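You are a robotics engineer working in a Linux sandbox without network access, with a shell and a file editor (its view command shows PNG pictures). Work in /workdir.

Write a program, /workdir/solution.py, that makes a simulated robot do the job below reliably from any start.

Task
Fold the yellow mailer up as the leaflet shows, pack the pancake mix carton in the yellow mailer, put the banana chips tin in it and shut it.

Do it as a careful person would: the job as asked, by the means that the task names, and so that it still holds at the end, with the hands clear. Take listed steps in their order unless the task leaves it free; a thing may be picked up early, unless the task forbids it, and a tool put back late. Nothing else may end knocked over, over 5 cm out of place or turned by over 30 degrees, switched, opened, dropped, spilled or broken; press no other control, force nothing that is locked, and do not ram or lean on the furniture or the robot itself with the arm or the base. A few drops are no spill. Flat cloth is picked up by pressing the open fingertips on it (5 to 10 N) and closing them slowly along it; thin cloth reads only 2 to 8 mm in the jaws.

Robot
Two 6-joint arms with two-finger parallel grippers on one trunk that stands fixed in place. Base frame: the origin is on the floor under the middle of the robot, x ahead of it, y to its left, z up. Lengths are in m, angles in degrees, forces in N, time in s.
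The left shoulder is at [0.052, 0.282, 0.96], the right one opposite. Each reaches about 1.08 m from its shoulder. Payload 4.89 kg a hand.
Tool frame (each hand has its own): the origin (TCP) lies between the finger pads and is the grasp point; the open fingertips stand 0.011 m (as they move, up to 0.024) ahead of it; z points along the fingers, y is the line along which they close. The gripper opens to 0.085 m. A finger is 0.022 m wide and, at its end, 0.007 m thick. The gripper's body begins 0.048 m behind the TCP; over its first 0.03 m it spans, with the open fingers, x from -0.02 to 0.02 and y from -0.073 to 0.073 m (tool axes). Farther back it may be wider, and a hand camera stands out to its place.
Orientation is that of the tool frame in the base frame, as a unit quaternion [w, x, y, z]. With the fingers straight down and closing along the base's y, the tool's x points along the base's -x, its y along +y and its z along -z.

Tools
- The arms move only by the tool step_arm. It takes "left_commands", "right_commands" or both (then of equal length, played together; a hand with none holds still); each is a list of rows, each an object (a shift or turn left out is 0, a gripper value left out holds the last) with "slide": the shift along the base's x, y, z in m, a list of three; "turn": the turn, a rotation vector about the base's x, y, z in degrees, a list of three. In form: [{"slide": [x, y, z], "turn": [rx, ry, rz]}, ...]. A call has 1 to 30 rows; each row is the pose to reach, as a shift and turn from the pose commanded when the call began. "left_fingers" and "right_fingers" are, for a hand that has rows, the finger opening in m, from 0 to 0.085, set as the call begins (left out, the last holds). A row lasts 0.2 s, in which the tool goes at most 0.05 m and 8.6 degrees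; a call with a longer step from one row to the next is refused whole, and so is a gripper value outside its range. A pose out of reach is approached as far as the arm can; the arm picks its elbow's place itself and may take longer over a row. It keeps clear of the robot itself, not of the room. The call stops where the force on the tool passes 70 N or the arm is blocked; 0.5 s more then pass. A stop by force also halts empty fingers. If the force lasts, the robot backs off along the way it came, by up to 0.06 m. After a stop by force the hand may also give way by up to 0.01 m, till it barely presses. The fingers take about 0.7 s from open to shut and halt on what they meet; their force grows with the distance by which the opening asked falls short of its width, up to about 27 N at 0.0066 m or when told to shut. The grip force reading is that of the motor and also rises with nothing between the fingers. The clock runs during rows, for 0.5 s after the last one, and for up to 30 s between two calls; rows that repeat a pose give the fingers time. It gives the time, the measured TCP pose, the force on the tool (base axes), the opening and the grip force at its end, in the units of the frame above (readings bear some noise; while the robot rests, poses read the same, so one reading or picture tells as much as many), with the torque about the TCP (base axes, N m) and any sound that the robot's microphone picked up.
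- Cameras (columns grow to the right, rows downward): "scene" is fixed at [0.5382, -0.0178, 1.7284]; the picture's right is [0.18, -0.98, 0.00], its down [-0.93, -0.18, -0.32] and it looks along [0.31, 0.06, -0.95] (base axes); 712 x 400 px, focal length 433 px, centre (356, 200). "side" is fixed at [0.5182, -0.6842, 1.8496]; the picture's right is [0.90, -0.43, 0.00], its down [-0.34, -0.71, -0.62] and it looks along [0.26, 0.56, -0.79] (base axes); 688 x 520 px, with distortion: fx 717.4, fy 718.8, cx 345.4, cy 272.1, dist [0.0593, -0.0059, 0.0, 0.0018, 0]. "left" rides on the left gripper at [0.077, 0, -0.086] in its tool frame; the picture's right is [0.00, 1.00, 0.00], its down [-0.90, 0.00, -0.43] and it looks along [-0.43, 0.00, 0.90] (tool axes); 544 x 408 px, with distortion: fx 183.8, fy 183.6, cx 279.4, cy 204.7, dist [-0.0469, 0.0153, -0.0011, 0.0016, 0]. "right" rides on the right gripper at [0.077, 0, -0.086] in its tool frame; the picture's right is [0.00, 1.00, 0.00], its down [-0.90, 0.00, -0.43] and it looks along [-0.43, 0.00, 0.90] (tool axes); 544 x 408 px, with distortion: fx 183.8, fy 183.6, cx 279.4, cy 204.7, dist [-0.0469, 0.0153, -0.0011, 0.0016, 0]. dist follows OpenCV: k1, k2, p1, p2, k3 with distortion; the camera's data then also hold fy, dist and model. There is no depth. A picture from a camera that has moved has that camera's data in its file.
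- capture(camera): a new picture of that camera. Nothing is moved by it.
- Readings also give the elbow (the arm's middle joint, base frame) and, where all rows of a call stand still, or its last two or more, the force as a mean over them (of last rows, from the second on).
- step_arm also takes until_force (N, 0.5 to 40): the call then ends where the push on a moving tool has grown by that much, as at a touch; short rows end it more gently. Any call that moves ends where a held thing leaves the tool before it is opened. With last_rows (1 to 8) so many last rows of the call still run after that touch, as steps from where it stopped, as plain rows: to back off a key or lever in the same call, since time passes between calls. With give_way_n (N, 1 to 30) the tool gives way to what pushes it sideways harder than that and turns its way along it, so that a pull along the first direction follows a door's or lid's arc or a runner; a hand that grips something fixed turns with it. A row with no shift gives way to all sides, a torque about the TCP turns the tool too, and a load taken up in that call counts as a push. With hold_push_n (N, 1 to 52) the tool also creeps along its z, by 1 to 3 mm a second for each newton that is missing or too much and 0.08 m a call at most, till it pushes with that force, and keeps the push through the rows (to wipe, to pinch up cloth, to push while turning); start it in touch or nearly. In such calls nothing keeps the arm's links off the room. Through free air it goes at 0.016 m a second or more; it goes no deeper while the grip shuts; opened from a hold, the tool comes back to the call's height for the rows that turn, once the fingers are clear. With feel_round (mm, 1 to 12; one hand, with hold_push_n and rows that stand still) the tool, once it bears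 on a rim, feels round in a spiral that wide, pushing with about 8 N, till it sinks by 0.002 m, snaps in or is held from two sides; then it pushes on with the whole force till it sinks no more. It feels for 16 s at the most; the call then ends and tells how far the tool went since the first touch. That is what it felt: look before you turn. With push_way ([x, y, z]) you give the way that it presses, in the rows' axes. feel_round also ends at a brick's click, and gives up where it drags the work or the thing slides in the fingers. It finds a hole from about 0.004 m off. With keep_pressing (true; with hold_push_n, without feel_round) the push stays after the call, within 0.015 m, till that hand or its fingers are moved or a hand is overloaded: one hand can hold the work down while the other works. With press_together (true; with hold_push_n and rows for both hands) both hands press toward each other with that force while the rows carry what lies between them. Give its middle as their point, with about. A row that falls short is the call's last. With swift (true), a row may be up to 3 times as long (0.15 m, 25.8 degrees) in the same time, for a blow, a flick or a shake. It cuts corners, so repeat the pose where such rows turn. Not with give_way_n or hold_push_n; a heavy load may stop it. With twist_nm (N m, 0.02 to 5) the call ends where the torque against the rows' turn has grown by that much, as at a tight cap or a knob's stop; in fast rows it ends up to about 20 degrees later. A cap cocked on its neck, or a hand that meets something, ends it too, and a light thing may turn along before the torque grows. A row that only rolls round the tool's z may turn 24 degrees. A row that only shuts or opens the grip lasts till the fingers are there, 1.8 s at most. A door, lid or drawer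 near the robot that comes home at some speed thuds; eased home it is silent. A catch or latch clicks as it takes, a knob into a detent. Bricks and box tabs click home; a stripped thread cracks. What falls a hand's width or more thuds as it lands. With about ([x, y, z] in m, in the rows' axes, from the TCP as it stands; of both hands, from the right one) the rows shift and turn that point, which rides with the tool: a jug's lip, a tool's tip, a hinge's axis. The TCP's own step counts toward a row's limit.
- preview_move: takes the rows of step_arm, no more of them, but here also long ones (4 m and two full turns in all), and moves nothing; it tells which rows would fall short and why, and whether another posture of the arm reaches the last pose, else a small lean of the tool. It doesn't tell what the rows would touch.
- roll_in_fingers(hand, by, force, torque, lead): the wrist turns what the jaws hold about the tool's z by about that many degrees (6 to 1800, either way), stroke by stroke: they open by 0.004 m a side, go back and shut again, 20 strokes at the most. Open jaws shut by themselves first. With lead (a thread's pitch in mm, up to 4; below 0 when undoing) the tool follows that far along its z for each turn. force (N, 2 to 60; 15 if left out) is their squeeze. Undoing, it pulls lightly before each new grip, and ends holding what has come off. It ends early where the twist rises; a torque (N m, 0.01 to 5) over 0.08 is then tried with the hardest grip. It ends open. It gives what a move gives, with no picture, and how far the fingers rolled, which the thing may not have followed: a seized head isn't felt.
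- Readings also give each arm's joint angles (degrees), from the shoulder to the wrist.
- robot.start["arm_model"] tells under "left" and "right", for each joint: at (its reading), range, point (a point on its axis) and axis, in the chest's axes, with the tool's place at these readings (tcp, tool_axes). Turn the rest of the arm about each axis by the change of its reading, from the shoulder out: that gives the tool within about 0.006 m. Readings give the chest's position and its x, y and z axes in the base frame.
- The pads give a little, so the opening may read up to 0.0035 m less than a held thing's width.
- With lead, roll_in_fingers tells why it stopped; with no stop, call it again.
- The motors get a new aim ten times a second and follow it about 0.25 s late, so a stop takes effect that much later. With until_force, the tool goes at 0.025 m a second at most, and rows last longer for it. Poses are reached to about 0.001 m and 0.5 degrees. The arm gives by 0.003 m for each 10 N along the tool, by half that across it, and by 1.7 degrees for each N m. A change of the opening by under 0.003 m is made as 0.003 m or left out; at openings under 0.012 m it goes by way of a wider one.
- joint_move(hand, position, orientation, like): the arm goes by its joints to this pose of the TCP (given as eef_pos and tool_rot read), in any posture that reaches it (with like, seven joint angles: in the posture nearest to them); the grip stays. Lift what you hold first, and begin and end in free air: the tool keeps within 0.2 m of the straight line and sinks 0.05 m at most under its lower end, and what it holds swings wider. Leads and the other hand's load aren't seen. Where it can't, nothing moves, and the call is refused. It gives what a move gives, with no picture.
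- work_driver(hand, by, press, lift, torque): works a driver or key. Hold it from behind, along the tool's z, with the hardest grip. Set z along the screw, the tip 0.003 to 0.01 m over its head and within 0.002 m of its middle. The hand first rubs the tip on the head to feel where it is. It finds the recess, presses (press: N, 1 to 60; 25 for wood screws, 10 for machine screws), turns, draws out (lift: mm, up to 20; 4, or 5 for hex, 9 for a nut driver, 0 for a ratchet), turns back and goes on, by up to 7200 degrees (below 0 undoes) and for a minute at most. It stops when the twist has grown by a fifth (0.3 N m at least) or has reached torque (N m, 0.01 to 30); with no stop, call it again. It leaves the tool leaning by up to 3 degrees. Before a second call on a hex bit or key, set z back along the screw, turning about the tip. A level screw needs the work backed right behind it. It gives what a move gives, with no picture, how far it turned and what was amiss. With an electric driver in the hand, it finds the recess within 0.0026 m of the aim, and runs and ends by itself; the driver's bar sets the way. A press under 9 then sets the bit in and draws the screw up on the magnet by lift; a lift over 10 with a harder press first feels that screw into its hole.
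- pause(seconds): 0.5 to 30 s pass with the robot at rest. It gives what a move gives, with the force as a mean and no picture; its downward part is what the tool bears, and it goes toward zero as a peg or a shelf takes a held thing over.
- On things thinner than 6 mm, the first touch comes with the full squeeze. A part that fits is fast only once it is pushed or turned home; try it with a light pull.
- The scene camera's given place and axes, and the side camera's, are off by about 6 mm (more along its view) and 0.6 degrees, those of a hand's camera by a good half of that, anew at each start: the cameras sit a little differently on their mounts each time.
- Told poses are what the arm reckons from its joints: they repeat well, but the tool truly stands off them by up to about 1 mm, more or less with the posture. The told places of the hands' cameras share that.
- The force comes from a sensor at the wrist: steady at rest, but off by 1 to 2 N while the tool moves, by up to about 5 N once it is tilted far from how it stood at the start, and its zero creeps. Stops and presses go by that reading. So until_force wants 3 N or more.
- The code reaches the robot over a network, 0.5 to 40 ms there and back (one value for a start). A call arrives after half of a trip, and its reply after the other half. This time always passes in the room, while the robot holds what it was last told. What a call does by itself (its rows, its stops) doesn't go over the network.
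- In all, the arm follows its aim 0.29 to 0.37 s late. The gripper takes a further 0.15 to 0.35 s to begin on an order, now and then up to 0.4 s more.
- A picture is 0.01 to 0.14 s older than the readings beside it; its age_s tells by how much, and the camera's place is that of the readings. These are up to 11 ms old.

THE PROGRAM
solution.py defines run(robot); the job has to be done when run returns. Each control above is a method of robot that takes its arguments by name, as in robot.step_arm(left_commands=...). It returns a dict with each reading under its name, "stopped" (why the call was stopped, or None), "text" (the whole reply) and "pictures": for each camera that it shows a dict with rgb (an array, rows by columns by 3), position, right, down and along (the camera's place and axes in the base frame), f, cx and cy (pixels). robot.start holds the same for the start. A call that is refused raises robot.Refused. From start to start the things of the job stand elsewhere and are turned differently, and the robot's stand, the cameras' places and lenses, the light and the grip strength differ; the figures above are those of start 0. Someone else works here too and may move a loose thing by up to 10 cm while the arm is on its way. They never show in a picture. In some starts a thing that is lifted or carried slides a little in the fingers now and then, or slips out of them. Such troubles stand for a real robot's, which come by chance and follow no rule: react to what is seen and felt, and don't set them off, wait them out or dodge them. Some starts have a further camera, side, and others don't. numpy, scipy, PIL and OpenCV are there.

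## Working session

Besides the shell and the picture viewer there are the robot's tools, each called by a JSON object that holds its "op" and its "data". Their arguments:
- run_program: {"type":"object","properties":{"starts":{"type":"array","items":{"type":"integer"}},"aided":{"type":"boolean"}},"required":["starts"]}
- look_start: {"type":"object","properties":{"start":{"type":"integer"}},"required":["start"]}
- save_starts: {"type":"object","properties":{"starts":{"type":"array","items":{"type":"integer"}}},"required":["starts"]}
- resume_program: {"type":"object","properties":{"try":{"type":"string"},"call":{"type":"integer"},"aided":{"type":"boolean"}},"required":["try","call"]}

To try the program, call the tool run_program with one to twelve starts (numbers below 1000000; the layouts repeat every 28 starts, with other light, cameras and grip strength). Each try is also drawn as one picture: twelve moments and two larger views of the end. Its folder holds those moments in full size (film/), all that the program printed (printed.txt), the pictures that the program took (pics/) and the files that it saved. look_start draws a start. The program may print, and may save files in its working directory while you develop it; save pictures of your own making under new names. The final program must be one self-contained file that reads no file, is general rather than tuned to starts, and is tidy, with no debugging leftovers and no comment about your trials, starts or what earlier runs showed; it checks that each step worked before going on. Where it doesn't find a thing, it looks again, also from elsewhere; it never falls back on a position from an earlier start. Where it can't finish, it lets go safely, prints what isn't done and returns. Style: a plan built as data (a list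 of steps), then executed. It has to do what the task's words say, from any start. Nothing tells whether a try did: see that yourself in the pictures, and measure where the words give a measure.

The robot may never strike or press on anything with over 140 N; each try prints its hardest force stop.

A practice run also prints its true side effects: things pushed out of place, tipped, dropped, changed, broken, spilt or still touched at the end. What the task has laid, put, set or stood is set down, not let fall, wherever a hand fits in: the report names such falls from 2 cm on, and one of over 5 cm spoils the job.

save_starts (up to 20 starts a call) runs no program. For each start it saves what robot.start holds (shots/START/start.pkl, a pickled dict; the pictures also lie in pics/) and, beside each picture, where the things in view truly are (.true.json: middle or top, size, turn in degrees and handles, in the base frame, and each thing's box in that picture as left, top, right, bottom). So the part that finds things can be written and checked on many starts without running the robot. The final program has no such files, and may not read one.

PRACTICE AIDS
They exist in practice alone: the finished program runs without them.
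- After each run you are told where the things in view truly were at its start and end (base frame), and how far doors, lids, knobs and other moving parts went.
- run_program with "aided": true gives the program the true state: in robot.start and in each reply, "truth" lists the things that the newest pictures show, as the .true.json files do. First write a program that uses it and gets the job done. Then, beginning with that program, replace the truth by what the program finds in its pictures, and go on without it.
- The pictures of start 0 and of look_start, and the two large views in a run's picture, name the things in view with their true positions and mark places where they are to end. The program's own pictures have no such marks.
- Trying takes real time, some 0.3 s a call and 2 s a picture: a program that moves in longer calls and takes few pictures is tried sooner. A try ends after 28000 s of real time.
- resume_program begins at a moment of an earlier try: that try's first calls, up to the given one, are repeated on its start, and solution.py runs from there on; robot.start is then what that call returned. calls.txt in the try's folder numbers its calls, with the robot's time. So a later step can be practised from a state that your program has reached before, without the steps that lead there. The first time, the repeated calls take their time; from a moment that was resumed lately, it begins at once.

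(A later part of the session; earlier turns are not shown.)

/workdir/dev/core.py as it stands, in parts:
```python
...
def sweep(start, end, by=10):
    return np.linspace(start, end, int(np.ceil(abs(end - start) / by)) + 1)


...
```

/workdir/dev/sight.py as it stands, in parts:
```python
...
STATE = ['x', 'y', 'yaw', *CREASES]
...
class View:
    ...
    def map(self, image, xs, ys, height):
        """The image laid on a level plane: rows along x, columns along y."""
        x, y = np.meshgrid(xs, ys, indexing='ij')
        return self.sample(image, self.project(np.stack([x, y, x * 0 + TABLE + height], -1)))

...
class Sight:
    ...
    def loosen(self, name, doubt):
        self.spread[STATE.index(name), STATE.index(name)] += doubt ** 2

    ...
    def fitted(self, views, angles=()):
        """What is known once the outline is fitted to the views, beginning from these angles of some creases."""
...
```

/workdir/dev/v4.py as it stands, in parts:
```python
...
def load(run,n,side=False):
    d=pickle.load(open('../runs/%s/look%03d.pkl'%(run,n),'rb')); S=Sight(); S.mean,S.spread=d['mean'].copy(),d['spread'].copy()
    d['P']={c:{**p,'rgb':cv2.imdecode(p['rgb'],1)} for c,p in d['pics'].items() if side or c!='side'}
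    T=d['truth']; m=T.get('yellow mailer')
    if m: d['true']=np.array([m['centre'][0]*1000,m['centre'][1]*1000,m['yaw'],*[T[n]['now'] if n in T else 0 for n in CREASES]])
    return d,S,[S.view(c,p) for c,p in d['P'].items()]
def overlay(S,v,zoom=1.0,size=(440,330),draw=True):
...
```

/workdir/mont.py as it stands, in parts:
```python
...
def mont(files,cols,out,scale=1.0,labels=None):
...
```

{"op": "run_program", "data": {"starts": [5,25,26,15], "aided": true}}

```text
start 5: the program ran to its end; ended at 229 s after 198 calls; force stops 0; side effects: none; picture: runs/019_start5/film.png
truly, at the start (base frame, m): yellow mailer middle [0.768, 0.118, 0.741], turned -57.0 degrees; pancake mix carton middle [0.772, 0.429, 0.75], turned -24.0 degrees; yellow mailer inside top [0.772, 0.12, 0.743], turned -57.0 degrees; banana chips tin middle [0.77, -0.131, 0.749], turned -92.0 degrees; yellow mailer left inner wall middle [0.665, 0.276, 0.741], turned to 0.0 degrees (shut 90.0, open 0.0); yellow mailer left wall top middle [0.684, 0.248, 0.741], turned to 0.0 degrees (shut 90.0, open 0.0); yellow mailer left outer wall middle [0.703, 0.218, 0.741], turned to -0.0 degrees (shut 90.0, open 0.0); yellow mailer left back ear middle [0.779, 0.255, 0.741], turned to 0.0 degrees (shut 90.0, open 0.0); yellow mailer left lid wing middle [0.856, 0.295, 0.741], turned to 0.0 degrees (shut 90.0, open 0.0); yellow mailer right front ear middle [0.758, -0.019, 0.741], turned to -0.0 degrees (shut 90.0, open 0.0); yellow mailer left front ear middle [0.639, 0.163, 0.741], turned to -0.0 degrees (shut 90.0, open 0.0); yellow mailer front wall middle [0.697, 0.071, 0.741], turned to 0.0 degrees (shut 90.0, open 0.0); yellow mailer right wall top middle [0.853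, -0.012, 0.741], turned to 0.0 degrees (shut 90.0, open 0.0); yellow mailer right inner wall middle [0.872, -0.04, 0.741], turned to 0.0 degrees (shut 90.0, open 0.0); yellow mailer right outer wall middle [0.834, 0.018, 0.741], turned to -0.0 degrees (shut 90.0, open 0.0); yellow mailer back wall middle [0.84, 0.165, 0.741], turned to -0.0 degrees (shut 90.0, open 0.0)
truly, at the end (base frame, m): yellow mailer middle [0.652, 0.144, 0.741], turned -95.0 degrees; pancake mix carton middle [0.772, 0.429, 0.75], turned -24.0 degrees; yellow mailer inside top [0.656, 0.144, 0.743], turned -95.0 degrees; banana chips tin middle [0.768, -0.137, 0.749], turned -86.0 degrees; yellow mailer right wall top middle [0.645, 0.059, 0.805], turned to 79.2 degrees (shut 90.0, open 0.0); yellow mailer left outer wall middle [0.661, 0.264, 0.742], turned to 0.0 degrees (shut 90.0, open 0.0); yellow mailer right lid wing middle [0.71, 0.039, 0.857], turned to 0.0 degrees (shut 90.0, open 0.0); yellow mailer left wall top middle [0.664, 0.299, 0.742], turned to -0.0 degrees (shut 90.0, open 0.0); yellow mailer left back ear middle [0.728, 0.245, 0.77], turned to -26.9 degrees (shut 90.0, open 0.0); yellow mailer left lid wing middle [0.726, 0.239, 0.857], turned to 0.0 degrees (shut 90.0, open 0.0); yellow mailer left inner wall middle [0.667, 0.333, 0.742], turned to -0.0 degrees (shut 90.0, open 0.0); yellow mailer right inner wall middle [0.646, 0.063, 0.775], turned to 100.0 degrees (shut 90.0, open 0.0); yellow mailer left front ear middle [0.59, 0.253, 0.77], turned to -36.9 degrees (shut 90.0, open 0.0); yellow mailer right outer wall middle [0.645, 0.056, 0.773], turned to 89.6 degrees (shut 90.0, open 0.0); yellow mailer right back ear middle [0.679, 0.057, 0.774], turned to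 89.4 degrees (shut 90.0, open 0.0); yellow mailer right front ear middle [0.613, 0.062, 0.773], turned to 89.4 degrees (shut 90.0, open 0.0)
truly, parts that move: yellow mailer left inner wall turns from 90 (shut) to 0 (open) degrees: 0 at the start, 0 to 0 on the way, -0 at the end; yellow mailer left wall top turns from 90 (shut) to 0 (open) degrees: 0 at the start, 0 to 0 on the way, -0 at the end; yellow mailer left outer wall turns from 90 (shut) to 0 (open) degrees: -0 at the start, -0 to 0.4 on the way, 0 at the end; yellow mailer left back ear turns from 90 (shut) to 0 (open) degrees: 0 at the start, -50.9 to 0 on the way, -26.9 at the end; yellow mailer left lid wing turns from 90 (shut) to 0 (open) degrees: 0 at the start, 0 to 0 on the way, 0 at the end; yellow mailer right front ear turns from 90 (shut) to 0 (open) degrees: -0 at the start, -68.1 to 150.3 on the way, 89.4 at the end; yellow mailer left front ear turns from 90 (shut) to 0 (open) degrees: -0 at the start, -68.1 to -0 on the way, -36.9 at the end; yellow mailer front wall turns from 90 (shut) to 0 (open) degrees: 0 at the start, -3 to 158 on the way, 85.6 at the end
Stopped, as the tabs did not click into their slots. Not done: roll the right wall over its ears; take hold of the right wall; turn in the left front ear; turn in the left back ear; bring the left flap over the edge; raise the left wall; roll the left wall over its ears; slide the tray in from the edge; pack the pancake mix carton; pack the banana chips tin; turn in the lid's right wing; turn in the lid's left wing; hold the mailer down; crease the tuck flap; shut the lid; take the hands away.

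start 25: the program ran to its end; ended at 510 s after 417 calls; force stops 0; side effects: none; picture: runs/019_start25/film.png
truly, at the start (base frame, m): yellow mailer middle [0.783, 0.053, 0.741], turned -153.0 degrees; pancake mix carton middle [0.839, 0.358, 0.75], turned 23.0 degrees; yellow mailer inside top [0.784, 0.049, 0.743], turned -153.0 degrees; banana chips tin middle [0.793, -0.275, 0.749], turned -66.0 degrees; yellow mailer right lid wing middle [0.771, -0.144, 0.741], turned to 0.0 degrees (shut 90.0, open 0.0); yellow mailer right back ear middle [0.724, -0.072, 0.741], turned to 0.0 degrees (shut 90.0, open 0.0); yellow mailer right inner wall middle [0.614, -0.034, 0.741], turned to 0.0 degrees (shut 90.0, open 0.0); yellow mailer front wall middle [0.744, 0.129, 0.741], turned to 0.0 degrees (shut 90.0, open 0.0); yellow mailer right wall top middle [0.645, -0.018, 0.741], turned to 0.0 degrees (shut 90.0, open 0.0); yellow mailer right front ear middle [0.647, 0.078, 0.741], turned to -0.0 degrees (shut 90.0, open 0.0); yellow mailer right outer wall middle [0.676, -0.002, 0.741], turned to -0.0 degrees (shut 90.0, open 0.0); yellow mailer left front ear middle [0.841, 0.177, 0.741], turned to -0.0 degrees (shut 90.0, open 0.0); yellow mailer lid middle [0.86, -0.098, 0.741], turned to -0.0 degrees (shut 90.0, open 0.0); yellow mailer tuck flap middle [0.897, -0.169, 0.741], turned to -0.0 degrees (shut 90.0, open 0.0); yellow mailer back wall middle [0.822, -0.023, 0.741], turned to -0.0 degrees (shut 90.0, open 0.0); yellow mailer left outer wall middle [0.889, 0.108, 0.741], turned to -0.0 degrees (shut 90.0, open 0.0)
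truly, at the end (base frame, m): yellow mailer right wall top middle [0.663, -0.047, 0.804], turned to 93.0 degrees (shut 90.0, open 0.0); yellow mailer right outer wall middle [0.663, -0.051, 0.773], turned to 89.6 degrees (shut 90.0, open 0.0); yellow mailer right inner wall middle [0.663, -0.043, 0.773], turned to 86.4 degrees (shut 90.0, open 0.0); yellow mailer right lid wing middle [0.664, -0.037, 0.779], turned to 94.4 degrees (shut 90.0, open 0.0); yellow mailer left wall top middle [0.668, 0.123, 0.805], turned to 85.8 degrees (shut 90.0, open 0.0); yellow mailer left outer wall middle [0.668, 0.126, 0.773], turned to 89.6 degrees (shut 90.0, open 0.0); yellow mailer left lid wing middle [0.669, 0.113, 0.779], turned to 95.2 degrees (shut 90.0, open 0.0); yellow mailer left inner wall middle [0.667, 0.119, 0.774], turned to 93.6 degrees (shut 90.0, open 0.0); yellow mailer lid middle [0.666, 0.038, 0.802], turned to 91.5 degrees (shut 90.0, open 0.0); yellow mailer front wall middle [0.611, 0.039, 0.773], turned to 89.4 degrees (shut 90.0, open 0.0); yellow mailer tuck flap middle [0.614, 0.039, 0.772], turned to 88.1 degrees (shut 90.0, open 0.0); yellow mailer back wall middle [0.719, 0.036, 0.773], turned to 91.0 degrees (shut 90.0, open 0.0)
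truly, parts that move: yellow mailer right lid wing turns from 90 (shut) to 0 (open) degrees: 0 at the start, 0 to 160.6 on the way, 94.4 at the end; yellow mailer right back ear turns from 90 (shut) to 0 (open) degrees: 0 at the start, -50.3 to 149.1 on the way, 89.5 at the end; yellow mailer right inner wall turns from 90 (shut) to 0 (open) degrees: 0 at the start, 0 to 110 on the way, 86.4 at the end; yellow mailer front wall turns from 90 (shut) to 0 (open) degrees: 0 at the start, -3.1 to 158.3 on the way, 89.4 at the end; yellow mailer right wall top turns from 90 (shut) to 0 (open) degrees: 0 at the start, -0.1 to 94.2 on the way, 93 at the end; yellow mailer right front ear turns from 90 (shut) to 0 (open) degrees: -0 at the start, -69.4 to 151.8 on the way, 89.5 at the end; yellow mailer right outer wall turns from 90 (shut) to 0 (open) degrees: -0 at the start, -0 to 90.6 on the way, 89.6 at the end; yellow mailer left front ear turns from 90 (shut) to 0 (open) degrees: -0 at the start, -69.4 to 150.8 on the way, 89.5 at the end
The mailer is folded, packed and shut.

start 26: the program ran to its end; ended at 296 s after 224 calls; force stops 0; side effects: none; picture: runs/019_start26/film.png
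truly, at the start (base frame, m): yellow mailer middle [0.756, -0.012, 0.741], turned -109.0 degrees; pancake mix carton middle [0.813, 0.29, 0.75], turned 134.0 degrees; yellow mailer inside top [0.76, -0.014, 0.743], turned -109.0 degrees; banana chips tin middle [0.786, -0.297, 0.749], turned -115.0 degrees; yellow mailer right inner wall middle [0.695, -0.191, 0.741], turned to 0.0 degrees (shut 90.0, open 0.0); yellow mailer right wall top middle [0.706, -0.159, 0.741], turned to 0.0 degrees (shut 90.0, open 0.0); yellow mailer right outer wall middle [0.718, -0.126, 0.741], turned to -0.0 degrees (shut 90.0, open 0.0); cutlery drawer middle [0.33, 0.788, 0.738], slid to 0.0 (shut 0.0, open 0.34); yellow mailer right front ear middle [0.642, -0.088, 0.741], turned to -0.0 degrees (shut 90.0, open 0.0); yellow mailer right back ear middle [0.801, -0.142, 0.741], turned to 0.0 degrees (shut 90.0, open 0.0); yellow mailer right lid wing middle [0.885, -0.162, 0.741], turned to 0.0 degrees (shut 90.0, open 0.0); yellow mailer front wall middle [0.675, 0.015, 0.741], turned to 0.0 degrees (shut 90.0, open 0.0); yellow mailer back wall middle [0.837, -0.04, 0.741], turned to -0.0 degrees (shut 90.0, open 0.0)
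truly, at the end (base frame, m): yellow mailer middle [0.653, -0.01, 0.741], turned -94.0 degrees; pancake mix carton middle [0.813, 0.29, 0.75], turned 134.0 degrees; yellow mailer inside top [0.657, -0.01, 0.743], turned -94.0 degrees; banana chips tin middle [0.786, -0.297, 0.749], turned -115.0 degrees; yellow mailer right wall top middle [0.647, -0.095, 0.805], turned to 83.7 degrees (shut 90.0, open 0.0); yellow mailer right front ear middle [0.616, -0.093, 0.772], turned to 89.5 degrees (shut 90.0, open 0.0); yellow mailer right inner wall middle [0.648, -0.091, 0.774], turned to 95.6 degrees (shut 90.0, open 0.0); yellow mailer right outer wall middle [0.647, -0.098, 0.773], turned to 89.6 degrees (shut 90.0, open 0.0); yellow mailer right lid wing middle [0.703, -0.114, 0.857], turned to 0.0 degrees (shut 90.0, open 0.0); yellow mailer right back ear middle [0.678, -0.097, 0.772], turned to 89.5 degrees (shut 90.0, open 0.0); yellow mailer front wall middle [0.599, -0.006, 0.773], turned to 88.4 degrees (shut 90.0, open 0.0); yellow mailer lid middle [0.71, -0.014, 0.857], turned to 0.3 degrees (shut 90.0, open 0.0); yellow mailer left inner wall middle [0.667, 0.179, 0.742], turned to -0.0 degrees (shut 90.0, open 0.0); yellow mailer tuck flap middle [0.712, -0.014, 0.937], turned to 0.8 degrees (shut 90.0, open 0.0); yellow mailer back wall middle [0.708, -0.014, 0.773], turned to 88.3 degrees (shut 90.0, open 0.0); yellow mailer left wall top middle [0.664, 0.144, 0.742], turned to 0.0 degrees (shut 90.0, open 0.0)
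truly, parts that move: yellow mailer right inner wall turns from 90 (shut) to 0 (open) degrees: 0 at the start, 0 to 109.3 on the way, 95.6 at the end; yellow mailer right wall top turns from 90 (shut) to 0 (open) degrees: 0 at the start, -0.1 to 91 on the way, 83.7 at the end; yellow mailer right outer wall turns from 90 (shut) to 0 (open) degrees: -0 at the start, -0 to 90.4 on the way, 89.6 at the end; cutlery drawer slides from 0 (shut) to 340 (open) mm: 0 at the start, 0 to 0 on the way, 0 at the end; yellow mailer right front ear turns from 90 (shut) to 0 (open) degrees: -0 at the start, -71 to 147.9 on the way, 89.5 at the end; yellow mailer right back ear turns from 90 (shut) to 0 (open) degrees: 0 at the start, -47.8 to 149.9 on the way, 89.5 at the end; yellow mailer right lid wing turns from 90 (shut) to 0 (open) degrees: 0 at the start, 0 to 0 on the way, 0 at the end; yellow mailer front wall turns from 90 (shut) to 0 (open) degrees: 0 at the start, -3 to 158.9 on the way, 88.4 at the end
Stopped, as an ear does not stay turned in. Not done: turn in the left front ear; turn in the left back ear; bring the left flap over the edge; raise the left wall; roll the left wall over its ears; slide the tray in from the edge; pack the pancake mix carton; pack the banana chips tin; turn in the lid's right wing; turn in the lid's left wing; hold the mailer down; crease the tuck flap; shut the lid; take the hands away.

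start 15: the program ran to its end; ended at 192 s after 157 calls; force stops 0; side effects: none; picture: runs/019_start15/film.png
truly, at the start (base frame, m): yellow mailer middle [0.772, 0.078, 0.741], turned -88.0 degrees; pancake mix carton middle [0.828, 0.435, 0.75], turned 172.0 degrees; yellow mailer inside top [0.776, 0.078, 0.743], turned -88.0 degrees; banana chips tin middle [0.853, -0.259, 0.749], turned -116.0 degrees; yellow mailer left front ear middle [0.685, 0.185, 0.741], turned to -0.0 degrees (shut 90.0, open 0.0); yellow mailer left inner wall middle [0.766, 0.267, 0.741], turned to 0.0 degrees (shut 90.0, open 0.0); yellow mailer left wall top middle [0.767, 0.233, 0.741], turned to 0.0 degrees (shut 90.0, open 0.0); yellow mailer left outer wall middle [0.768, 0.198, 0.741], turned to -0.0 degrees (shut 90.0, open 0.0); yellow mailer front wall middle [0.687, 0.076, 0.741], turned to 0.0 degrees (shut 90.0, open 0.0); yellow mailer left back ear middle [0.853, 0.189, 0.741], turned to 0.0 degrees (shut 90.0, open 0.0)
truly, at the end (base frame, m): yellow mailer middle [0.674, 0.028, 0.741], turned -89.0 degrees; pancake mix carton middle [0.828, 0.435, 0.75], turned 172.0 degrees; yellow mailer inside top [0.678, 0.028, 0.743], turned -89.0 degrees; banana chips tin middle [0.853, -0.259, 0.749], turned -116.0 degrees; yellow mailer left outer wall middle [0.672, 0.148, 0.742], turned to 0.0 degrees (shut 90.0, open 0.0); yellow mailer left back ear middle [0.739, 0.136, 0.771], turned to -25.4 degrees (shut 90.0, open 0.0); yellow mailer left wall top middle [0.671, 0.183, 0.742], turned to 0.0 degrees (shut 90.0, open 0.0); yellow mailer left lid wing middle [0.736, 0.129, 0.857], turned to 0.1 degrees (shut 90.0, open 0.0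); yellow mailer left inner wall middle [0.67, 0.217, 0.742], turned to 0.0 degrees (shut 90.0, open 0.0); yellow mailer left front ear middle [0.601, 0.13, 0.77], turned to -37.8 degrees (shut 90.0, open 0.0); yellow mailer back wall middle [0.731, 0.029, 0.773], turned to 84.6 degrees (shut 90.0, open 0.0); yellow mailer front wall middle [0.617, 0.026, 0.773], turned to 84.4 degrees (shut 90.0, open 0.0); yellow mailer lid middle [0.739, 0.029, 0.857], turned to 0.4 degrees (shut 90.0, open 0.0); yellow mailer right inner wall middle [0.679, -0.161, 0.742], turned to -0.0 degrees (shut 90.0, open 0.0); yellow mailer right wall top middle [0.678, -0.127, 0.742], turned to 0.0 degrees (shut 90.0, open 0.0); yellow mailer tuck flap middle [0.745, 0.029, 0.936], turned to 0.8 degrees (shut 90.0, open 0.0)
truly, parts that move: yellow mailer left front ear turns from 90 (shut) to 0 (open) degrees: -0 at the start, -69 to 0.1 on the way, -37.8 at the end; yellow mailer left inner wall turns from 90 (shut) to 0 (open) degrees: 0 at the start, 0 to 0 on the way, 0 at the end; yellow mailer left wall top turns from 90 (shut) to 0 (open) degrees: 0 at the start, 0 to 0 on the way, 0 at the end; yellow mailer left outer wall turns from 90 (shut) to 0 (open) degrees: -0 at the start, -0 to 0.1 on the way, 0 at the end; yellow mailer front wall turns from 90 (shut) to 0 (open) degrees: 0 at the start, -3 to 158.3 on the way, 84.4 at the end; yellow mailer left back ear turns from 90 (shut) to 0 (open) degrees: 0 at the start, -48.7 to 0 on the way, -25.4 at the end; yellow mailer right outer wall turns from 90 (shut) to 0 (open) degrees: -0 at the start, -0 to 0.2 on the way, -0 at the end; yellow mailer right wall top turns from 90 (shut) to 0 (open) degrees: 0 at the start, 0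 to 0 on the way, 0 at the end
Stopped, as an ear does not stay turned in. Not done: turn in the right front ear; turn in the right back ear; bring the right flap over the edge; raise the right wall; roll the right wall over its ears; take hold of the right wall; turn in the left front ear; turn in the left back ear; bring the left flap over the edge; raise the left wall; roll the left wall over its ears; slide the tray in from the edge; pack the pancake mix carton; pack the banana chips tin; turn in the lid's right wing; turn in the lid's left wing; hold the mailer down; crease the tuck flap; shut the lid; take the hands away.
```

```bash
cd /workdir/runs; for s in 15 26; do echo "--- $s"; grep -n "LOOK\|=====" 019_start$s/log.txt | tail -22 | cut -c1-150; done; echo '--- 5'; tail -32 019_start5/log.txt | cut -c1-150
```

```text
--- 15
8:LOOK 6 survey:9 err [ 1.2 -0.5 -0.4]  fit 0.72 0.4s
9:===== 1 square_up () time 11.8 edge 652.0 lane 20.0
11:LOOK 7 square_up:11 err [ 1.2 -0.6 -0.4]  fit 0.78 0.5s
18:LOOK 8 square_up:25 err [ 1.8 -0.5  0.3]  fit 0.80 0.6s
20:LOOK 9 square_up:11 err [ 1.6 -0.1  0.3]  fit 0.80 0.6s
27:LOOK 10 square_up:25 err [ 1.2 -0.4 -0.1]  fit 0.80 0.6s
29:LOOK 11 square_up:11 err [ 1.3 -0.4 -0. ]  fit 0.80 0.6s
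30:===== 2 fold_back_wall () time 36.5 edge 652.0 lane 20.0
32:LOOK 12 fold_back_wall:14 err [ 2.1 -0.8 -0. ]  fit 0.95 0.5s
40:LOOK 13 fold_back_wall:14 err [ 2.  -0.8 -0.6]  fit 0.94 0.4s
48:LOOK 14 fold_back_wall:26 err [ 2.3 -1.1  0. ]  fit 0.94 1.8s
51:===== 3 fold_front_wall () time 82.4 edge 652.0 lane 20.0
53:LOOK 15 fold_front_wall:12 err [2.3 0.6 0. ]  fit 0.93 0.6s
58:LOOK 16 fold_front_wall:20 err [-0.8  1.2  0.1]  fit 0.66 0.6s
60:LOOK 17 fold_front_wall:20 err [-0.5  0.5  0.3]  fit 0.66 0.6s
66:LOOK 18 fold_front_wall:29 err [2.6 0.  0.3]  fit 0.92 2.5s
68:LOOK 19 fold_front_wall:31 err [2.  0.4 0.5]  fit 0.92 0.6s
72:LOOK 20 fold_front_wall:33 err [ 2.3  0.4 -0.4]  fit 0.90 0.6s
73:===== 4 fold_ear (1, -1) time 122.0 edge 652.0 lane 20.0
78:LOOK 21 fold_ear:18 err [ 1.7  0.4 -0.5] rfe-87 fit 0.86 2.9s
83:LOOK 22 fold_ear:18 err [ 1.2 -0.3 -0.6] rfe-88 fit 0.88 2.4s
88:LOOK 23 fold_ear:18 err [ 0.8 -0.2  0.3] rfe-88 fit 0.88 2.7s
--- 26
51:LOOK 15 fold_front_wall:12 err [ 1.9  3.5 -0.2]  fit 0.88 0.6s
56:LOOK 16 fold_front_wall:20 err [-1.2  2.4 -0.2] bw+5 fit 0.59 0.6s
62:LOOK 17 fold_front_wall:29 err [0.7 1.7 0.3]  fit 0.87 2.5s
64:LOOK 18 fold_front_wall:31 err [ 1.2  1.8 -0.4]  fit 0.87 0.6s
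68:LOOK 19 fold_front_wall:33 err [ 0.8  1.9 -0.4]  fit 0.86 0.6s
69:===== 4 fold_ear (1, -1) time 119.4 edge 603.0 lane -2.470703125
74:LOOK 20 fold_ear:18 err [ 0.9  1.6 -0.4] rfe-5 fit 0.86 2.9s
75:===== 5 fold_ear (1, 1) time 137.3 edge 603.0 lane -2.470703125
80:LOOK 21 fold_ear:18 err [-0.1  1.5 -0.5]  fit 0.87 2.3s
81:===== 6 bring_over_edge (1, (1, -1)) time 155.6 edge 603.0 lane -2.470703125
86:LOOK 22 bring_over_edge:6 err [-1.   2.2 -0.6]  fit 0.85 0.5s
88:LOOK 23 bring_over_edge:13 err [-0.9  1.9 -0.6]  fit 0.83 0.5s
89:===== 7 raise_side_wall (1,) time 166.4 edge 603.0 lane -2.470703125
95:LOOK 24 raise_side_wall:16 err [-0.7  2.6 -0.3] rfe-7 fit 0.82 1.3s
96:===== 8 roll_side_wall (1,) time 180.5 edge 603.0 lane -2.470703125
119:LOOK 25 roll_side_wall:39 err [ 1.7  1.1 -0.3] rwt+5 fit 0.73 0.6s
120:===== 9 change_hands () time 218.4 edge 603.0 lane -2.470703125
127:LOOK 26 change_hands:10 err [ 1.8  0.8 -0.1] rwt+5 riw-6 fit 0.83 0.5s
128:===== 10 fold_ear (-1, -1) time 228.1 edge 603.0 lane -2.470703125
133:LOOK 27 fold_ear:18 err [ 0.9  1.  -0. ] rwt+5 riw-6 lfe-88 fit 0.88 2.9s
138:LOOK 28 fold_ear:18 err [ 0.8  1.2 -0.1] rwt+5 riw-6 lfe-89 fit 0.87 2.8s
143:LOOK 29 fold_ear:18 err [ 0.2  1.2 -0.2] rwt+5 riw-6 lfe-90 fit 0.88 2.7s
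--- 5
LOOK 24 bring_over_edge:6 err [-1.1 -0.6 -0.4] rfe-5 fit 0.80 0.5s
  bring_over_edge:12 |  | 1,1 0 L-2,-11,28 R-2,0,1 w0.0,0.0 
LOOK 25 bring_over_edge:13 err [-0.8 -0.2 -0.4] rfe-5 fit 0.80 0.5s
===== 7 raise_side_wall (1,) time 176.5 edge 601.0 lane 137.0
  raise_side_wall:10 |  | 2,0 0 L-2,-11,28 R-2,0,-2 w0.0,0.0 
  raise_side_wall:11 | rwt=6 riw=5 row=29 | 2,2 1 L0,-6,27 R-2,-1,-2 w0.0,0.0 
  raise_side_wall:12 | rfe=89 row=89 | 2,3 1 L1,-6,27 R-2,0,-2 w0.0,0.0 
  raise_side_wall:13w |  | 2,3 1 L0,-6,27 R-2,0,-2 w0.0,0.0 
  raise_side_wall:14 | rfe=86 rwt=1 riw=1 row=47 | 2,3 1 L0,-5,27 R-2,0,-2 w0.0,0.0 
LOOK 26 raise_side_wall:16 err [-1.1 -1.2 -0.5] rfe-5 fit 0.80 1.4s
===== 8 roll_side_wall (1,) time 190.5 edge 601.0 lane 137.0
  roll_side_wall:19 |  | 1,1 1 L-1,-7,27 R-1,0,2 w0.0,58.0 
  roll_side_wall:20 | rfe=89 rwt=3 row=87 | 1,1 1 L0,-6,27 R0,1,1 w0.0,57.5 
  roll_side_wall:21 | rwt=76 riw=13 row=90 rbe=90 | 1,1 1 L0,-6,27 R-1,1,3 w0.0,58.4 
  roll_side_wall:22 | rwt=84 riw=32 | 1,1 1 L0,-6,27 R2,1,0 w0.0,58.4 
  roll_side_wall:26 | rwt=87 riw=41 | 1,1 1 L-1,-6,27 R2,1,3 w0.0,46.3 
  roll_side_wall:26 | rwt=89 riw=58 bw=84 | 1,1 1 L-1,-5,27 R4,-1,2 w0.0,32.8 
  roll_side_wall:26 | riw=70 | 1,1 1 L0,-6,27 R2,-1,3 w0.0,23.9 
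  roll_side_wall:26 | rwt=82 riw=86 | 1,1 1 L0,-6,27 R-5,0,2 w0.0,18.3 
  roll_side_wall:28 | rwt=78 riw=90 | 1,1 1 L0,-5,27 R-4,0,5 w0.0,18.1 
  roll_side_wall:28 | rwt=76 riw=92 | 1,1 1 L0,-4,26 R-5,-3,7 w0.0,18.8 
  roll_side_wall:28 | rfe=92 rwt=72 riw=100 | 1,1 1 L0,-5,27 R-3,-2,8 w0.0,18.1 
  roll_side_wall:28 | rwt=69 riw=106 rbe=92 | 1,1 1 L0,-4,27 R0,-3,9 w0.0,17.6 
  roll_side_wall:28 | riw=109 | 1,1 1 L0,-5,27 R1,0,8 w0.0,17.2 
  roll_side_wall:28 | rfe=90 rwt=76 riw=105 rbe=90 | 1,1 1 L0,-5,26 R3,-1,8 w0.0,17.6 
  roll_side_wall:28 | rwt=78 riw=102 | 1,1 1 L0,-4,26 R3,-2,9 w0.0,18.8 
  roll_side_wall:28 |  | 1,1 1 L0,-4,26 R5,-2,11 w0.0,20.4 
  roll_side_wall:31 | riw=100 | 1,1 1 L0,-5,27 R0,0,0 w0.0,30.4 
  ? |  | 1,1 1 L0,-5,27 R0,0,0 w0.0,45.6 
  ? |  | 1,1 1 L0,-5,27 R0,0,0 w0.0,45.6 
  ? |  | 1,1 1 L1,-1,5 R0,0,0 w16.0,45.6 
  ? |  | -9,0 -0 L0,-1,2 R0,0,-1 w14.8,45.6 
```

```bash
cd /workdir/dev; cat v4.py; cat v8.py
```

```text
import pickle,sys,glob,numpy as np,cv2,time
sys.path.insert(0,'..')
from mont import mont
for f in('core.py','sight.py','job.py'): exec(compile(open(f).read(),f,'exec'))
np.set_printoptions(precision=1,suppress=True,linewidth=200)
def load(run,n,side=False):
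    d=pickle.load(open('../runs/%s/look%03d.pkl'%(run,n),'rb')); S=Sight(); S.mean,S.spread=d['mean'].copy(),d['spread'].copy()
    d['P']={c:{**p,'rgb':cv2.imdecode(p['rgb'],1)} for c,p in d['pics'].items() if side or c!='side'}
    T=d['truth']; m=T.get('yellow mailer')
    if m: d['true']=np.array([m['centre'][0]*1000,m['centre'][1]*1000,m['yaw'],*[T[n]['now'] if n in T else 0 for n in CREASES]])
    return d,S,[S.view(c,p) for c,p in d['P'].items()]
def overlay(S,v,zoom=1.0,size=(440,330),draw=True):
    zoom=zoom*(1.6 if v.camera=='scene' else 1)
    im=cv2.resize(v.picture['rgb'][:,:,::-1],None,fx=zoom,fy=zoom,interpolation=cv2.INTER_CUBIC); n,p,px,nr=v.outline(panel_frames(S.mean[:len(STATE)])); c=np.array(im.shape[1::-1])//2
    if len(n):
        d,cl=v.edges(px,nr,np.full(len(n),2.5))
        if draw:
          for q,cc in zip(px,cl): cv2.circle(im,tuple(np.round(((q+.5)*zoom-.5)*8).astype(int).tolist()),7,(255,0,0) if cc>.5 else (0,0,255),-1,cv2.LINE_AA,3)
        c=((px.min(0)+px.max(0))/2*zoom).astype(int)
    h=np.minimum(np.array(size)//2,np.array(im.shape[1::-1])//2); c=np.clip(c,h,np.array(im.shape[1::-1])-h); return im[c[1]-h[1]:c[1]+h[1],c[0]-h[0]:c[0]+h[0]]
def show(run,ns,zoom=1.0,draw=True,cols=3,size=(440,330),fit=True):
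    ims=[];L=[]
    for n in ns:
        d,S,V=load(run,n)
        if fit: S.loosen('x',2);S.loosen('y',2);S.loosen('yaw',1); S=S.fitted(V)
        ims+=[overlay(S,v,zoom,size,draw) for v in V]; L+=['%d %s %s'%(n,d['tag'],v.camera) for v in V]
    mont(ims,cols,'../m.png',1,L)
if __name__=='__main__': show(sys.argv[1],list(map(int,sys.argv[2:])))
"""Offline checks: crease guesses, displaced priors, things in the hand and in the tray."""
from v4 import *
class J(Job):
    def __init__(s,run,n):
        s.d,s.sight,s.V=load(run,n); s.sight.mean[:3]=s.d['true'][:3]+(1,-1,.5)
    def look(s): s.views=s.V; return s.V
def tags(run): return [pickle.load(open(f,'rb'))['tag'] for f in sorted(glob.glob('../runs/%s/look*.pkl'%run))]
rng=np.random.default_rng(0)
for run in sys.argv[1:]:
    T=tags(run); f=lambda t,k=0:[i+1 for i,x in enumerate(T) if x==t][k]
    for crease,exp,least,ns in(('back wall',91,0,[f('fold_back_wall:32'),f('fold_back_wall:13')]),('front wall',93,0,[f('fold_front_wall:26'),f('fold_front_wall:19')]),
        ('right front ear',87,-35,[f('fold_ear:18'),f('fold_ear:18')-1]),('right back ear',87,-35,[f('fold_ear:18',1),f('fold_ear:18')]),('left front ear',87,-35,[f('fold_ear:18',2),f('fold_ear:18',2)-1]),('left back ear',87,-35,[f('fold_ear:18',3),f('fold_ear:18',2)]),
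        ('right outer wall',47,0,[f('raise_side_wall:16'),f('raise_side_wall:16')-1]),('right wing',95,0,[f('fold_wing:23'),f('fold_wing:12')]),('left wing',95,0,[f('fold_wing:23',1),f('fold_wing:12',1)]),('tuck flap',52,0,[f('fold_tuck_flap:18'),f('hold_corner:9')])):
        print(crease,[round(J(run,n).measure(crease,exp,least)) for n in ns],end='; ')
    print()
    for n in (4,f('fold_back_wall:13'),f('fold_front_wall:12'),f('slide_back:7'),f('pack_carton:9'),f('pack_tin:9'),f('fold_wing:12'),f('fold_wing:12',1),f('hold_corner:4')):
        j=J(run,n); a=rng.uniform(0,7); j.sight.mean[:3]+=(90*np.cos(a),90*np.sin(a),rng.uniform(-25,25)); t=time.time(); ok=j.sees_mailer(); e=j.sight.mean[:3]-j.d['true'][:3]; e[2]=(e[2]+180)%360-180
        print(n,ok,e,'%.0fs'%(time.time()-t),end='; ')
    print()
    for th,t in((CARTON,'pack_carton'),(TIN,'pack_tin')):
        for n,fl in((f(t+':2',1),0),(f(t+':2',2),110-th.grip_height),(f(t+':14'),th.floor)):
            j=J(run,n); j.look(); tr=j.d['truth'][th.name]; o=[find_thing([v],th.colour,np.array(th.size),fl) for v in j.V]
            print(th.colour,n,[None if x is None else (x[0][:2]-np.array(tr['centre'][:2])*1000).round().astype(int).tolist() for x in o],end='; ')
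        print()
```

```bash
cd /workdir/runs; for r in 019_start25 019_start26 018_start8; do echo "--- $r"; awk '/=====/{p=($3 ~ /roll/)} p' $r/log.txt | cut -c1-130 | grep -v "|  |" | sed 's/roll_side_wall//' ; done
```

```text
--- 019_start25
===== 8  (1,) time 186.9 edge 601.0 lane 20.0
  :20 | rbe=89 rwt=3 rfe=89 row=87 | 1,0 0 L0,-1,22 R0,0,0 w0.0,58.0 
  :21 | riw=12 rwt=77 row=90 | 1,0 0 L0,-1,22 R0,1,2 w0.0,58.0 
  :22 | riw=27 rwt=89 | 0,0 0 L0,0,21 R3,0,1 w0.0,58.0 
  :26 | riw=39 rwt=91 | 0,0 0 L0,-1,21 R-1,1,1 w0.0,46.5 
  :26 | riw=53 | 0,0 0 L0,0,21 R0,-1,2 w0.0,34.7 
  :26 | riw=68 rwt=94 | 1,0 0 L0,-1,21 R-1,-1,1 w0.0,23.7 
  :26 | riw=91 rwt=79 | 1,0 0 L1,0,21 R-6,-1,2 w0.0,17.3 
  :28 | riw=93 rwt=76 | 1,0 0 L1,0,21 R-6,-3,5 w0.0,17.3 
  :28 | riw=96 rwt=74 | 1,0 0 L1,0,21 R-6,-3,8 w0.0,17.7 
  :28 | rbe=93 rfe=93 | 1,0 0 L0,1,21 R-4,-3,10 w0.0,18.4 
  :28 | riw=103 rwt=70 | 1,0 0 L1,1,20 R-4,-4,12 w0.0,17.9 
  :28 | rbe=91 riw=110 rfe=91 | 1,0 0 L1,1,20 R0,-3,12 w0.0,16.8 
  :28 | riw=102 rwt=78 | 1,0 0 L0,0,20 R2,-3,12 w0.0,17.3 
  :28 | rwt=80 | 1,0 0 L0,1,20 R2,-4,15 w0.0,18.9 heard: click, click 
  :31 | riw=100 fw=88 bw=88 | 1,0 0 L1,-1,24 R0,0,0 w0.0,29.7 
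  :35 | riw=92 rwt=89 | 1,0 0 L2,1,23 R-1,-5,17 w0.0,0.0 
LOOK 27 :39 err [-0.9 -0.8 -0.4]  fit 0.79 0.6s
===== 14  (-1,) time 284.9 edge 601.0 lane 20.0
  :19 | low=46 | 1,1 1 L1,2,0 R1,-2,8 w58.0,9.7 
  :20 | lfe=89 low=86 lwt=3 liw=3 lbe=89 | 1,1 1 L0,2,0 R0,-2,10 w58.0,9.7 
  :21 | low=90 lwt=76 liw=12 | 1,1 1 L1,2,2 R-1,-2,8 w58.0,9.7 
  :22 | lwt=100 liw=15 | 1,1 1 L0,0,2 R0,-4,9 w58.0,9.7 
  :26 | liw=30 | 0,2 1 L2,0,1 R-1,-1,8 w46.0,9.7 
  :26 | liw=46 | 0,2 1 L2,0,1 R-2,-3,8 w34.5,9.7 
  :26 | liw=60 | 0,2 1 L5,-1,3 R-1,-2,7 w23.9,9.7 
  :26 | lwt=86 liw=80 | -1,2 1 L7,-1,4 R-6,-2,9 w19.6,9.7 
  :28 | lwt=79 liw=89 | -1,2 1 L8,1,6 R-6,0,10 w17.9,9.7 
  :28 | lwt=75 liw=94 | -1,2 1 L5,-1,10 R-6,2,9 w17.7,9.7 
  :28 | liw=96 | -1,2 1 L6,0,11 R-6,1,10 w18.4,9.7 
  :28 | lwt=73 liw=98 | -1,2 1 L3,-3,14 R-6,1,8 w19.1,9.7 
  :28 | lwt=69 liw=110 | -1,2 1 L0,-3,15 R-6,2,8 w16.3,9.7 
  :28 | lwt=80 liw=100 | 0,2 1 L1,-2,13 R-5,1,6 w17.3,9.7 heard: click, click 
  :35 | lwt=86 liw=94 | 1,1 1 L1,-3,15 R-1,-1,6 w0.0,9.7 
LOOK 33 :39 err [-0.4 -0.6 -0.1]  fit 0.79 0.5s
--- 019_start26
===== 8  (1,) time 180.5 edge 603.0 lane -2.470703125
  :20 | rwt=3 row=87 rfe=89 rbe=89 | 1,-3 0 L-1,-5,25 R0,-2,-1 w0.0,58.4 
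  :21 | riw=14 rwt=77 row=90 | 1,-3 0 L-1,-4,25 R1,-2,2 w0.0,58.4 
  :22 | riw=33 rwt=84 | 1,-3 0 L0,-4,25 R1,0,1 w0.0,58.4 
  :26 | riw=43 rwt=88 bw=84 | 1,-2 0 L-1,-4,25 R0,0,1 w0.0,46.5 
  :26 | riw=58 rwt=90 | 1,-2 0 L-1,-4,25 R2,-1,2 w0.0,32.7 
  :26 | riw=71 | 1,-2 0 L-1,-4,25 R0,1,2 w0.0,22.8 
  :26 | riw=95 rwt=76 | 1,-2 0 L-1,-4,24 R-4,-1,4 w0.0,16.5 
  :28 | riw=100 rwt=72 | 1,-2 0 L-1,-3,24 R-4,-2,5 w0.0,15.5 
  :28 | riw=104 rwt=70 rfe=91 rbe=91 | 1,-2 0 L-1,-3,24 R-3,-2,8 w0.0,15.2 
  :28 | riw=109 | 0,-2 0 L-1,-1,2 R1,0,0 w0.0,12.5 STOPPED stopped in row 2 (right hand): the held thing left the to
  :28 | riw=106 rwt=74 | 0,-2 0 L-1,-1,2 R-1,0,1 w0.0,13.9 STOPPED stopped in row 2 (right hand): the held thing lef
  :28 | riw=102 rwt=78 | 0,-2 0 L0,-4,26 R-6,1,4 w0.0,16.5 
  :28 | rwt=80 | 0,-2 0 L0,-4,26 R-3,-1,6 w0.0,17.5 heard: click, click 
  :31 | riw=100 bw=88 | 0,-2 0 L-1,-5,26 R0,0,0 w0.0,30.4 
  :35 | riw=95 rwt=85 | 0,-2 0 L0,-3,25 R1,-2,16 w0.0,0.0 
LOOK 25 :39 err [ 1.7  1.1 -0.3] rwt+5 fit 0.73 0.6s
--- 018_start8
===== 8  (1,) time 187.5 edge 652.0 lane 78.5
  :20 | riw=3 rwt=3 rbe=89 row=87 rfe=89 | 0,0 0 L0,-5,24 R0,-2,0 w0.0,58.0 
  :21 | riw=12 rwt=78 row=90 | 0,0 0 L0,-4,23 R0,0,2 w0.0,58.0 
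  :22 | riw=27 rwt=89 | 0,0 0 L0,-4,23 R0,-1,2 w0.0,58.0 
  :26 | riw=40 rwt=91 | 0,0 0 L-1,-4,23 R-2,0,1 w0.0,46.4 
  :26 | riw=56 | 0,0 0 L-1,-5,24 R0,0,0 w0.0,32.8 
  :26 | riw=70 | 0,0 0 L-1,-4,23 R-2,0,2 w0.0,22.8 
  :26 | riw=93 rwt=77 | 0,0 0 L0,-4,24 R-6,0,2 w0.0,16.8 
  :28 | riw=98 rwt=74 | 0,0 0 L0,-4,23 R-6,-1,5 w0.0,16.0 
  :28 | riw=100 rwt=72 | 0,0 0 L0,-4,23 R-6,0,6 w0.0,16.3 
  :28 | riw=104 rwt=70 | 0,0 0 L0,-4,23 R-4,-3,10 w0.0,16.3 
  :28 | riw=110 rbe=91 rfe=91 | 0,0 0 L0,-4,23 R-1,-2,9 w0.0,15.1 
  :28 | riw=101 rwt=79 | 0,0 0 L0,-3,23 R0,-2,13 w0.0,17.2 
  :31 | bw=88 | 0,0 0 L0,-4,23 R0,0,0 w0.0,30.4 
  :35 | riw=96 rwt=84 | 0,0 0 L0,-3,22 R1,-6,16 w0.0,0.0 
LOOK 26 :39 err [-0.7  1.3  0.3]  fit 0.65 0.6s
===== 14  (-1,) time 275.4 edge 652.0 lane 78.5
  :19 | low=46 | 0,-1 0 L-1,-1,1 R0,-3,8 w58.5,9.5 
  :20 | lfe=89 low=86 lwt=3 liw=3 lbe=89 | 0,0 0 L-1,-1,1 R0,-2,8 w58.0,9.5 
  :21 | low=90 lwt=78 liw=12 | 0,-1 0 L-1,-1,3 R1,-3,8 w58.5,9.5 
  :22 | lwt=100 liw=16 | 0,-1 0 L-1,1,2 R0,-2,6 w58.5,9.5 
  :26 | liw=29 | 0,-1 0 L1,0,2 R0,-2,7 w46.4,9.5 
  :26 | liw=46 | 0,-1 0 L2,0,2 R0,-3,6 w34.8,9.5 
  :26 | liw=60 | -1,-1 0 L4,0,3 R-1,-3,6 w24.0,9.5 
  :26 | lwt=86 liw=80 | -2,-1 0 L5,1,3 R-4,-2,6 w19.6,9.5 
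  :28 | lwt=82 liw=85 | -2,-1 0 L5,0,5 R-4,0,6 w19.2,9.5 
  :28 | lwt=79 liw=88 | -2,-1 0 L7,1,9 R-5,0,6 w19.2,9.5 
  :28 | liw=90 | -2,-1 0 L6,-2,15 R-5,0,5 w21.3,9.5 
  :28 | lfe=91 lwt=69 liw=110 lbe=91 | -2,-1 0 L0,0,12 R-3,-1,6 w16.3,9.5 
  :28 | lwt=80 liw=100 | -1,-1 0 L0,0,13 R-2,0,7 w17.7,9.5 heard: click, click 
  :31 | fw=89 | 0,-1 0 L0,0,0 R0,0,5 w29.6,9.5 
  :35 | lwt=89 liw=91 | 0,-1 0 L0,-3,17 R0,0,6 w0.0,9.5 
LOOK 32 :39 err [-0.9  0.4 -0.4] lwt-3(1) liw+4(1) fit 0.51 0.5s
```

```bash
cd /workdir/dev; cat > v9.py <<'E'
from v4 import *
run,n,crease=sys.argv[1],int(sys.argv[2]),sys.argv[3]
d,S,V=load(run,n,True); ims=[];L=[]
for a in map(float,sys.argv[4:]):
    F=S.fitted(V,{crease:a}); print(a,round(F[crease],1),round(F.support,1),round(F.share,3))
    if a in (87,0,13.8): ims+=[overlay(F,v,1.0,(400,300)) for v in V[:3]]; L+=['%d %s'%(a,v.camera) for v in V[:3]]
mont(ims,3,'../m.png',1,L)
E
python3 v9.py 019_start15 21 'right front ear' 87 62.6 38 13.8 -10 -35
```

```text
87.0 85.0 710.8 0.875
62.6 67.4 708.7 0.875
38.0 37.8 710.1 0.865
13.8 18.2 680.1 0.84
-10.0 -0.6 746.4 0.864
-35.0 -42.7 561.2 0.78
```

View /workdir/m.png

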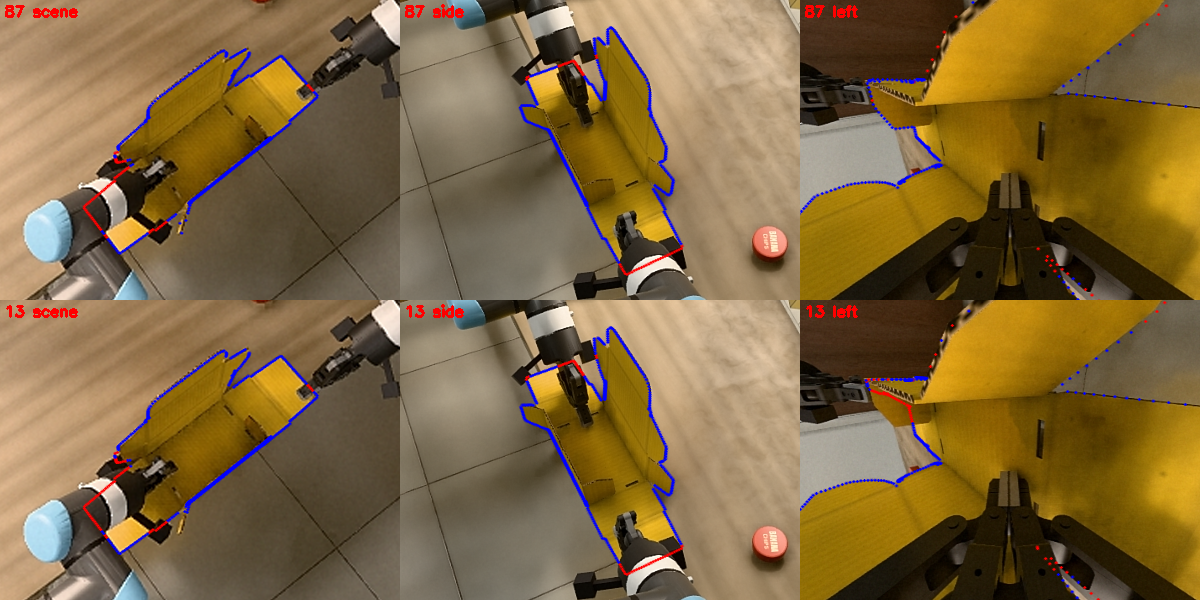

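```bash
cd /workdir/dev; cat > v10.py <<'E'
"""Which criterion tells a made fold from a missed one."""
from v4 import *
def tags(run): return [pickle.load(open(f,'rb'))['tag'] for f in sorted(glob.glob('../runs/%s/look*.pkl'%run))]
C=[('back wall',91,0),('front wall',93,0)]+[(f'{h} {w} ear',87,-35) for h in('right','left') for w in('front','back')]+[('right outer wall',47,0),('left outer wall',47,0),('right wing',95,0),('left wing',95,0),('tuck flap',52,0),('lid',91,40)]
for run in sys.argv[1:]:
    N=len(tags(run)); tr=[load(run,n)[0]['true'] for n in range(1,N+1)]
    for crease,exp,least in C:
        i=STATE.index(crease); ns=[n for n in range(2,N+1) if abs(tr[n-1][i]-exp)<9]
        if not ns: continue
        out=crease+':'
        for n in (ns[0],ns[0]-1):
            d,S,V=load(run,n,False); S.mean[3:len(STATE)]=d['true'][3:]; S.mean[:3]=d['true'][:3]+(1,-1,.5)
            for k,w in zip(STATE,(2,2,1)): S.loosen(k,w)
            F=[S.fitted(V,{crease:a}) for a in sweep(exp,least,26)]; f0=F[0]; far=[f for f in F if abs(f[crease]-exp)>22] or [f0]
            miss=lambda f:f.support/(f.share-.4)*(1-f.share)
            b=max(far,key=lambda f:f.share); m=min(far,key=miss)
            out+='  true %d first %d | share %d %+.3f | miss %d %+d ||'%(d['true'][i],f0[crease],b[crease],b.share-f0.share,m[crease],miss(f0)-miss(m))
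        print(out,flush=True)
E
(python3 v10.py 019_start25 > a.txt &  python3 v10.py 018_start8 019_start15 > b.txt; wait); cat a.txt b.txt
```

```text
back wall:  true 91 first 90 | share 68 -0.393 | miss 68 -243 ||  true 7 first 93 | share 6 +0.372 | miss 6 +132 ||
front wall:  true 93 first 90 | share 55 -0.112 | miss 55 -149 ||  true 0 first 102 | share 0 +0.303 | miss 0 +427 ||
right front ear:  true 87 first 86 | share 36 -0.021 | miss 36 -24 ||  true -38 first 87 | share -39 +0.045 | miss -39 +38 ||
right back ear:  true 86 first 85 | share 39 -0.004 | miss 39 -5 ||  true -26 first 86 | share -6 +0.033 | miss -6 +26 ||
left front ear:  true 86 first 87 | share 37 +0.001 | miss 37 +0 ||  true -38 first 86 | share -37 +0.024 | miss -37 +28 ||
left back ear:  true 86 first 86 | share 23 +0.008 | miss 23 +7 ||  true 148 first 84 | share 61 -0.004 | miss 61 -4 ||
right outer wall:  true 47 first 47 | share -5 -0.230 | miss -5 -148 ||  true 0 first 39 | share 1 +0.153 | miss 1 +109 ||
left outer wall:  true 46 first 46 | share 4 -0.249 | miss 4 -223 ||  true 0 first 52 | share 0 +0.098 | miss 0 +63 ||
right wing:  true 94 first 101 | share 30 -0.012 | miss 30 -19 ||  true 0 first 92 | share -1 +0.017 | miss -1 +34 ||
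left wing:  true 95 first 95 | share 29 +0.005 | miss 44 +8 ||  true 0 first 95 | share 3 +0.019 | miss 3 +15 ||
tuck flap:  true 53 first 54 | share 0 -0.038 | miss 0 -40 ||  true 0 first 53 | share 2 +0.050 | miss 2 +58 ||
lid:  true 91 first 86 | share 48 -0.149 | miss 48 -70 ||  true 0 first 87 | share 40 -0.101 | miss 40 -69 ||
back wall:  true 91 first 92 | share 64 -0.435 | miss 64 -300 ||  true 129 first 96 | share 4 -0.240 | miss 60 +45 ||
front wall:  true 92 first 90 | share 26 -0.238 | miss 26 -238 ||  true 0 first 98 | share 0 +0.326 | miss 0 +364 ||
right front ear:  true 87 first 86 | share 1 -0.021 | miss 38 -24 ||  true -36 first 87 | share -38 +0.076 | miss -38 +79 ||
right back ear:  true 86 first 89 | share 46 -0.005 | miss 46 +0 ||  true -27 first 86 | share -29 +0.042 | miss -29 +23 ||
left front ear:  true 85 first 87 | share -4 +0.015 | miss -4 +6 ||  true -36 first 87 | share -35 +0.040 | miss -35 +41 ||
left back ear:  true 86 first 89 | share 61 -0.006 | miss 61 -2 ||  true 149 first 89 | share 61 -0.011 | miss 61 -8 ||
right outer wall:  true 46 first 47 | share -2 -0.106 | miss -2 -77 ||  true 0 first 42 | share 1 +0.077 | miss 1 +68 ||
left outer wall:  true 46 first 45 | share 1 -0.164 | miss 1 -111 ||  true 0 first 51 | share 0 +0.138 | miss 0 +80 ||
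right wing:  true 96 first 90 | share 29 -0.013 | miss 29 -17 ||  true 0 first 92 | share -1 +0.033 | miss -1 +30 ||
left wing:  true 95 first 94 | share 29 +0.020 | miss 29 +25 ||  true 161 first 94 | share 30 +0.022 | miss 30 +19 ||
tuck flap:  true 52 first 54 | share 9 -0.063 | miss 9 -68 ||  true 0 first 43 | share 0 +0.122 | miss 0 +153 ||
lid:  true 91 first 88 | share 45 -0.111 | miss 45 -13 ||  true 0 first 87 | share 33 -0.096 | miss 33 -73 ||
back wall:  true 90 first 90 | share 45 -0.345 | miss 45 -223 ||  true 6 first 87 | share 5 +0.300 | miss 5 +81 ||
front wall:  true 93 first 90 | share 52 -0.242 | miss 52 -222 ||  true 0 first 93 | share 0 +0.303 | miss 0 +334 ||
right front ear:  true 86 first 84 | share 1 +0.000 | miss 0 -9 ||  true -37 first 86 | share -39 +0.054 | miss -39 +46 ||
```

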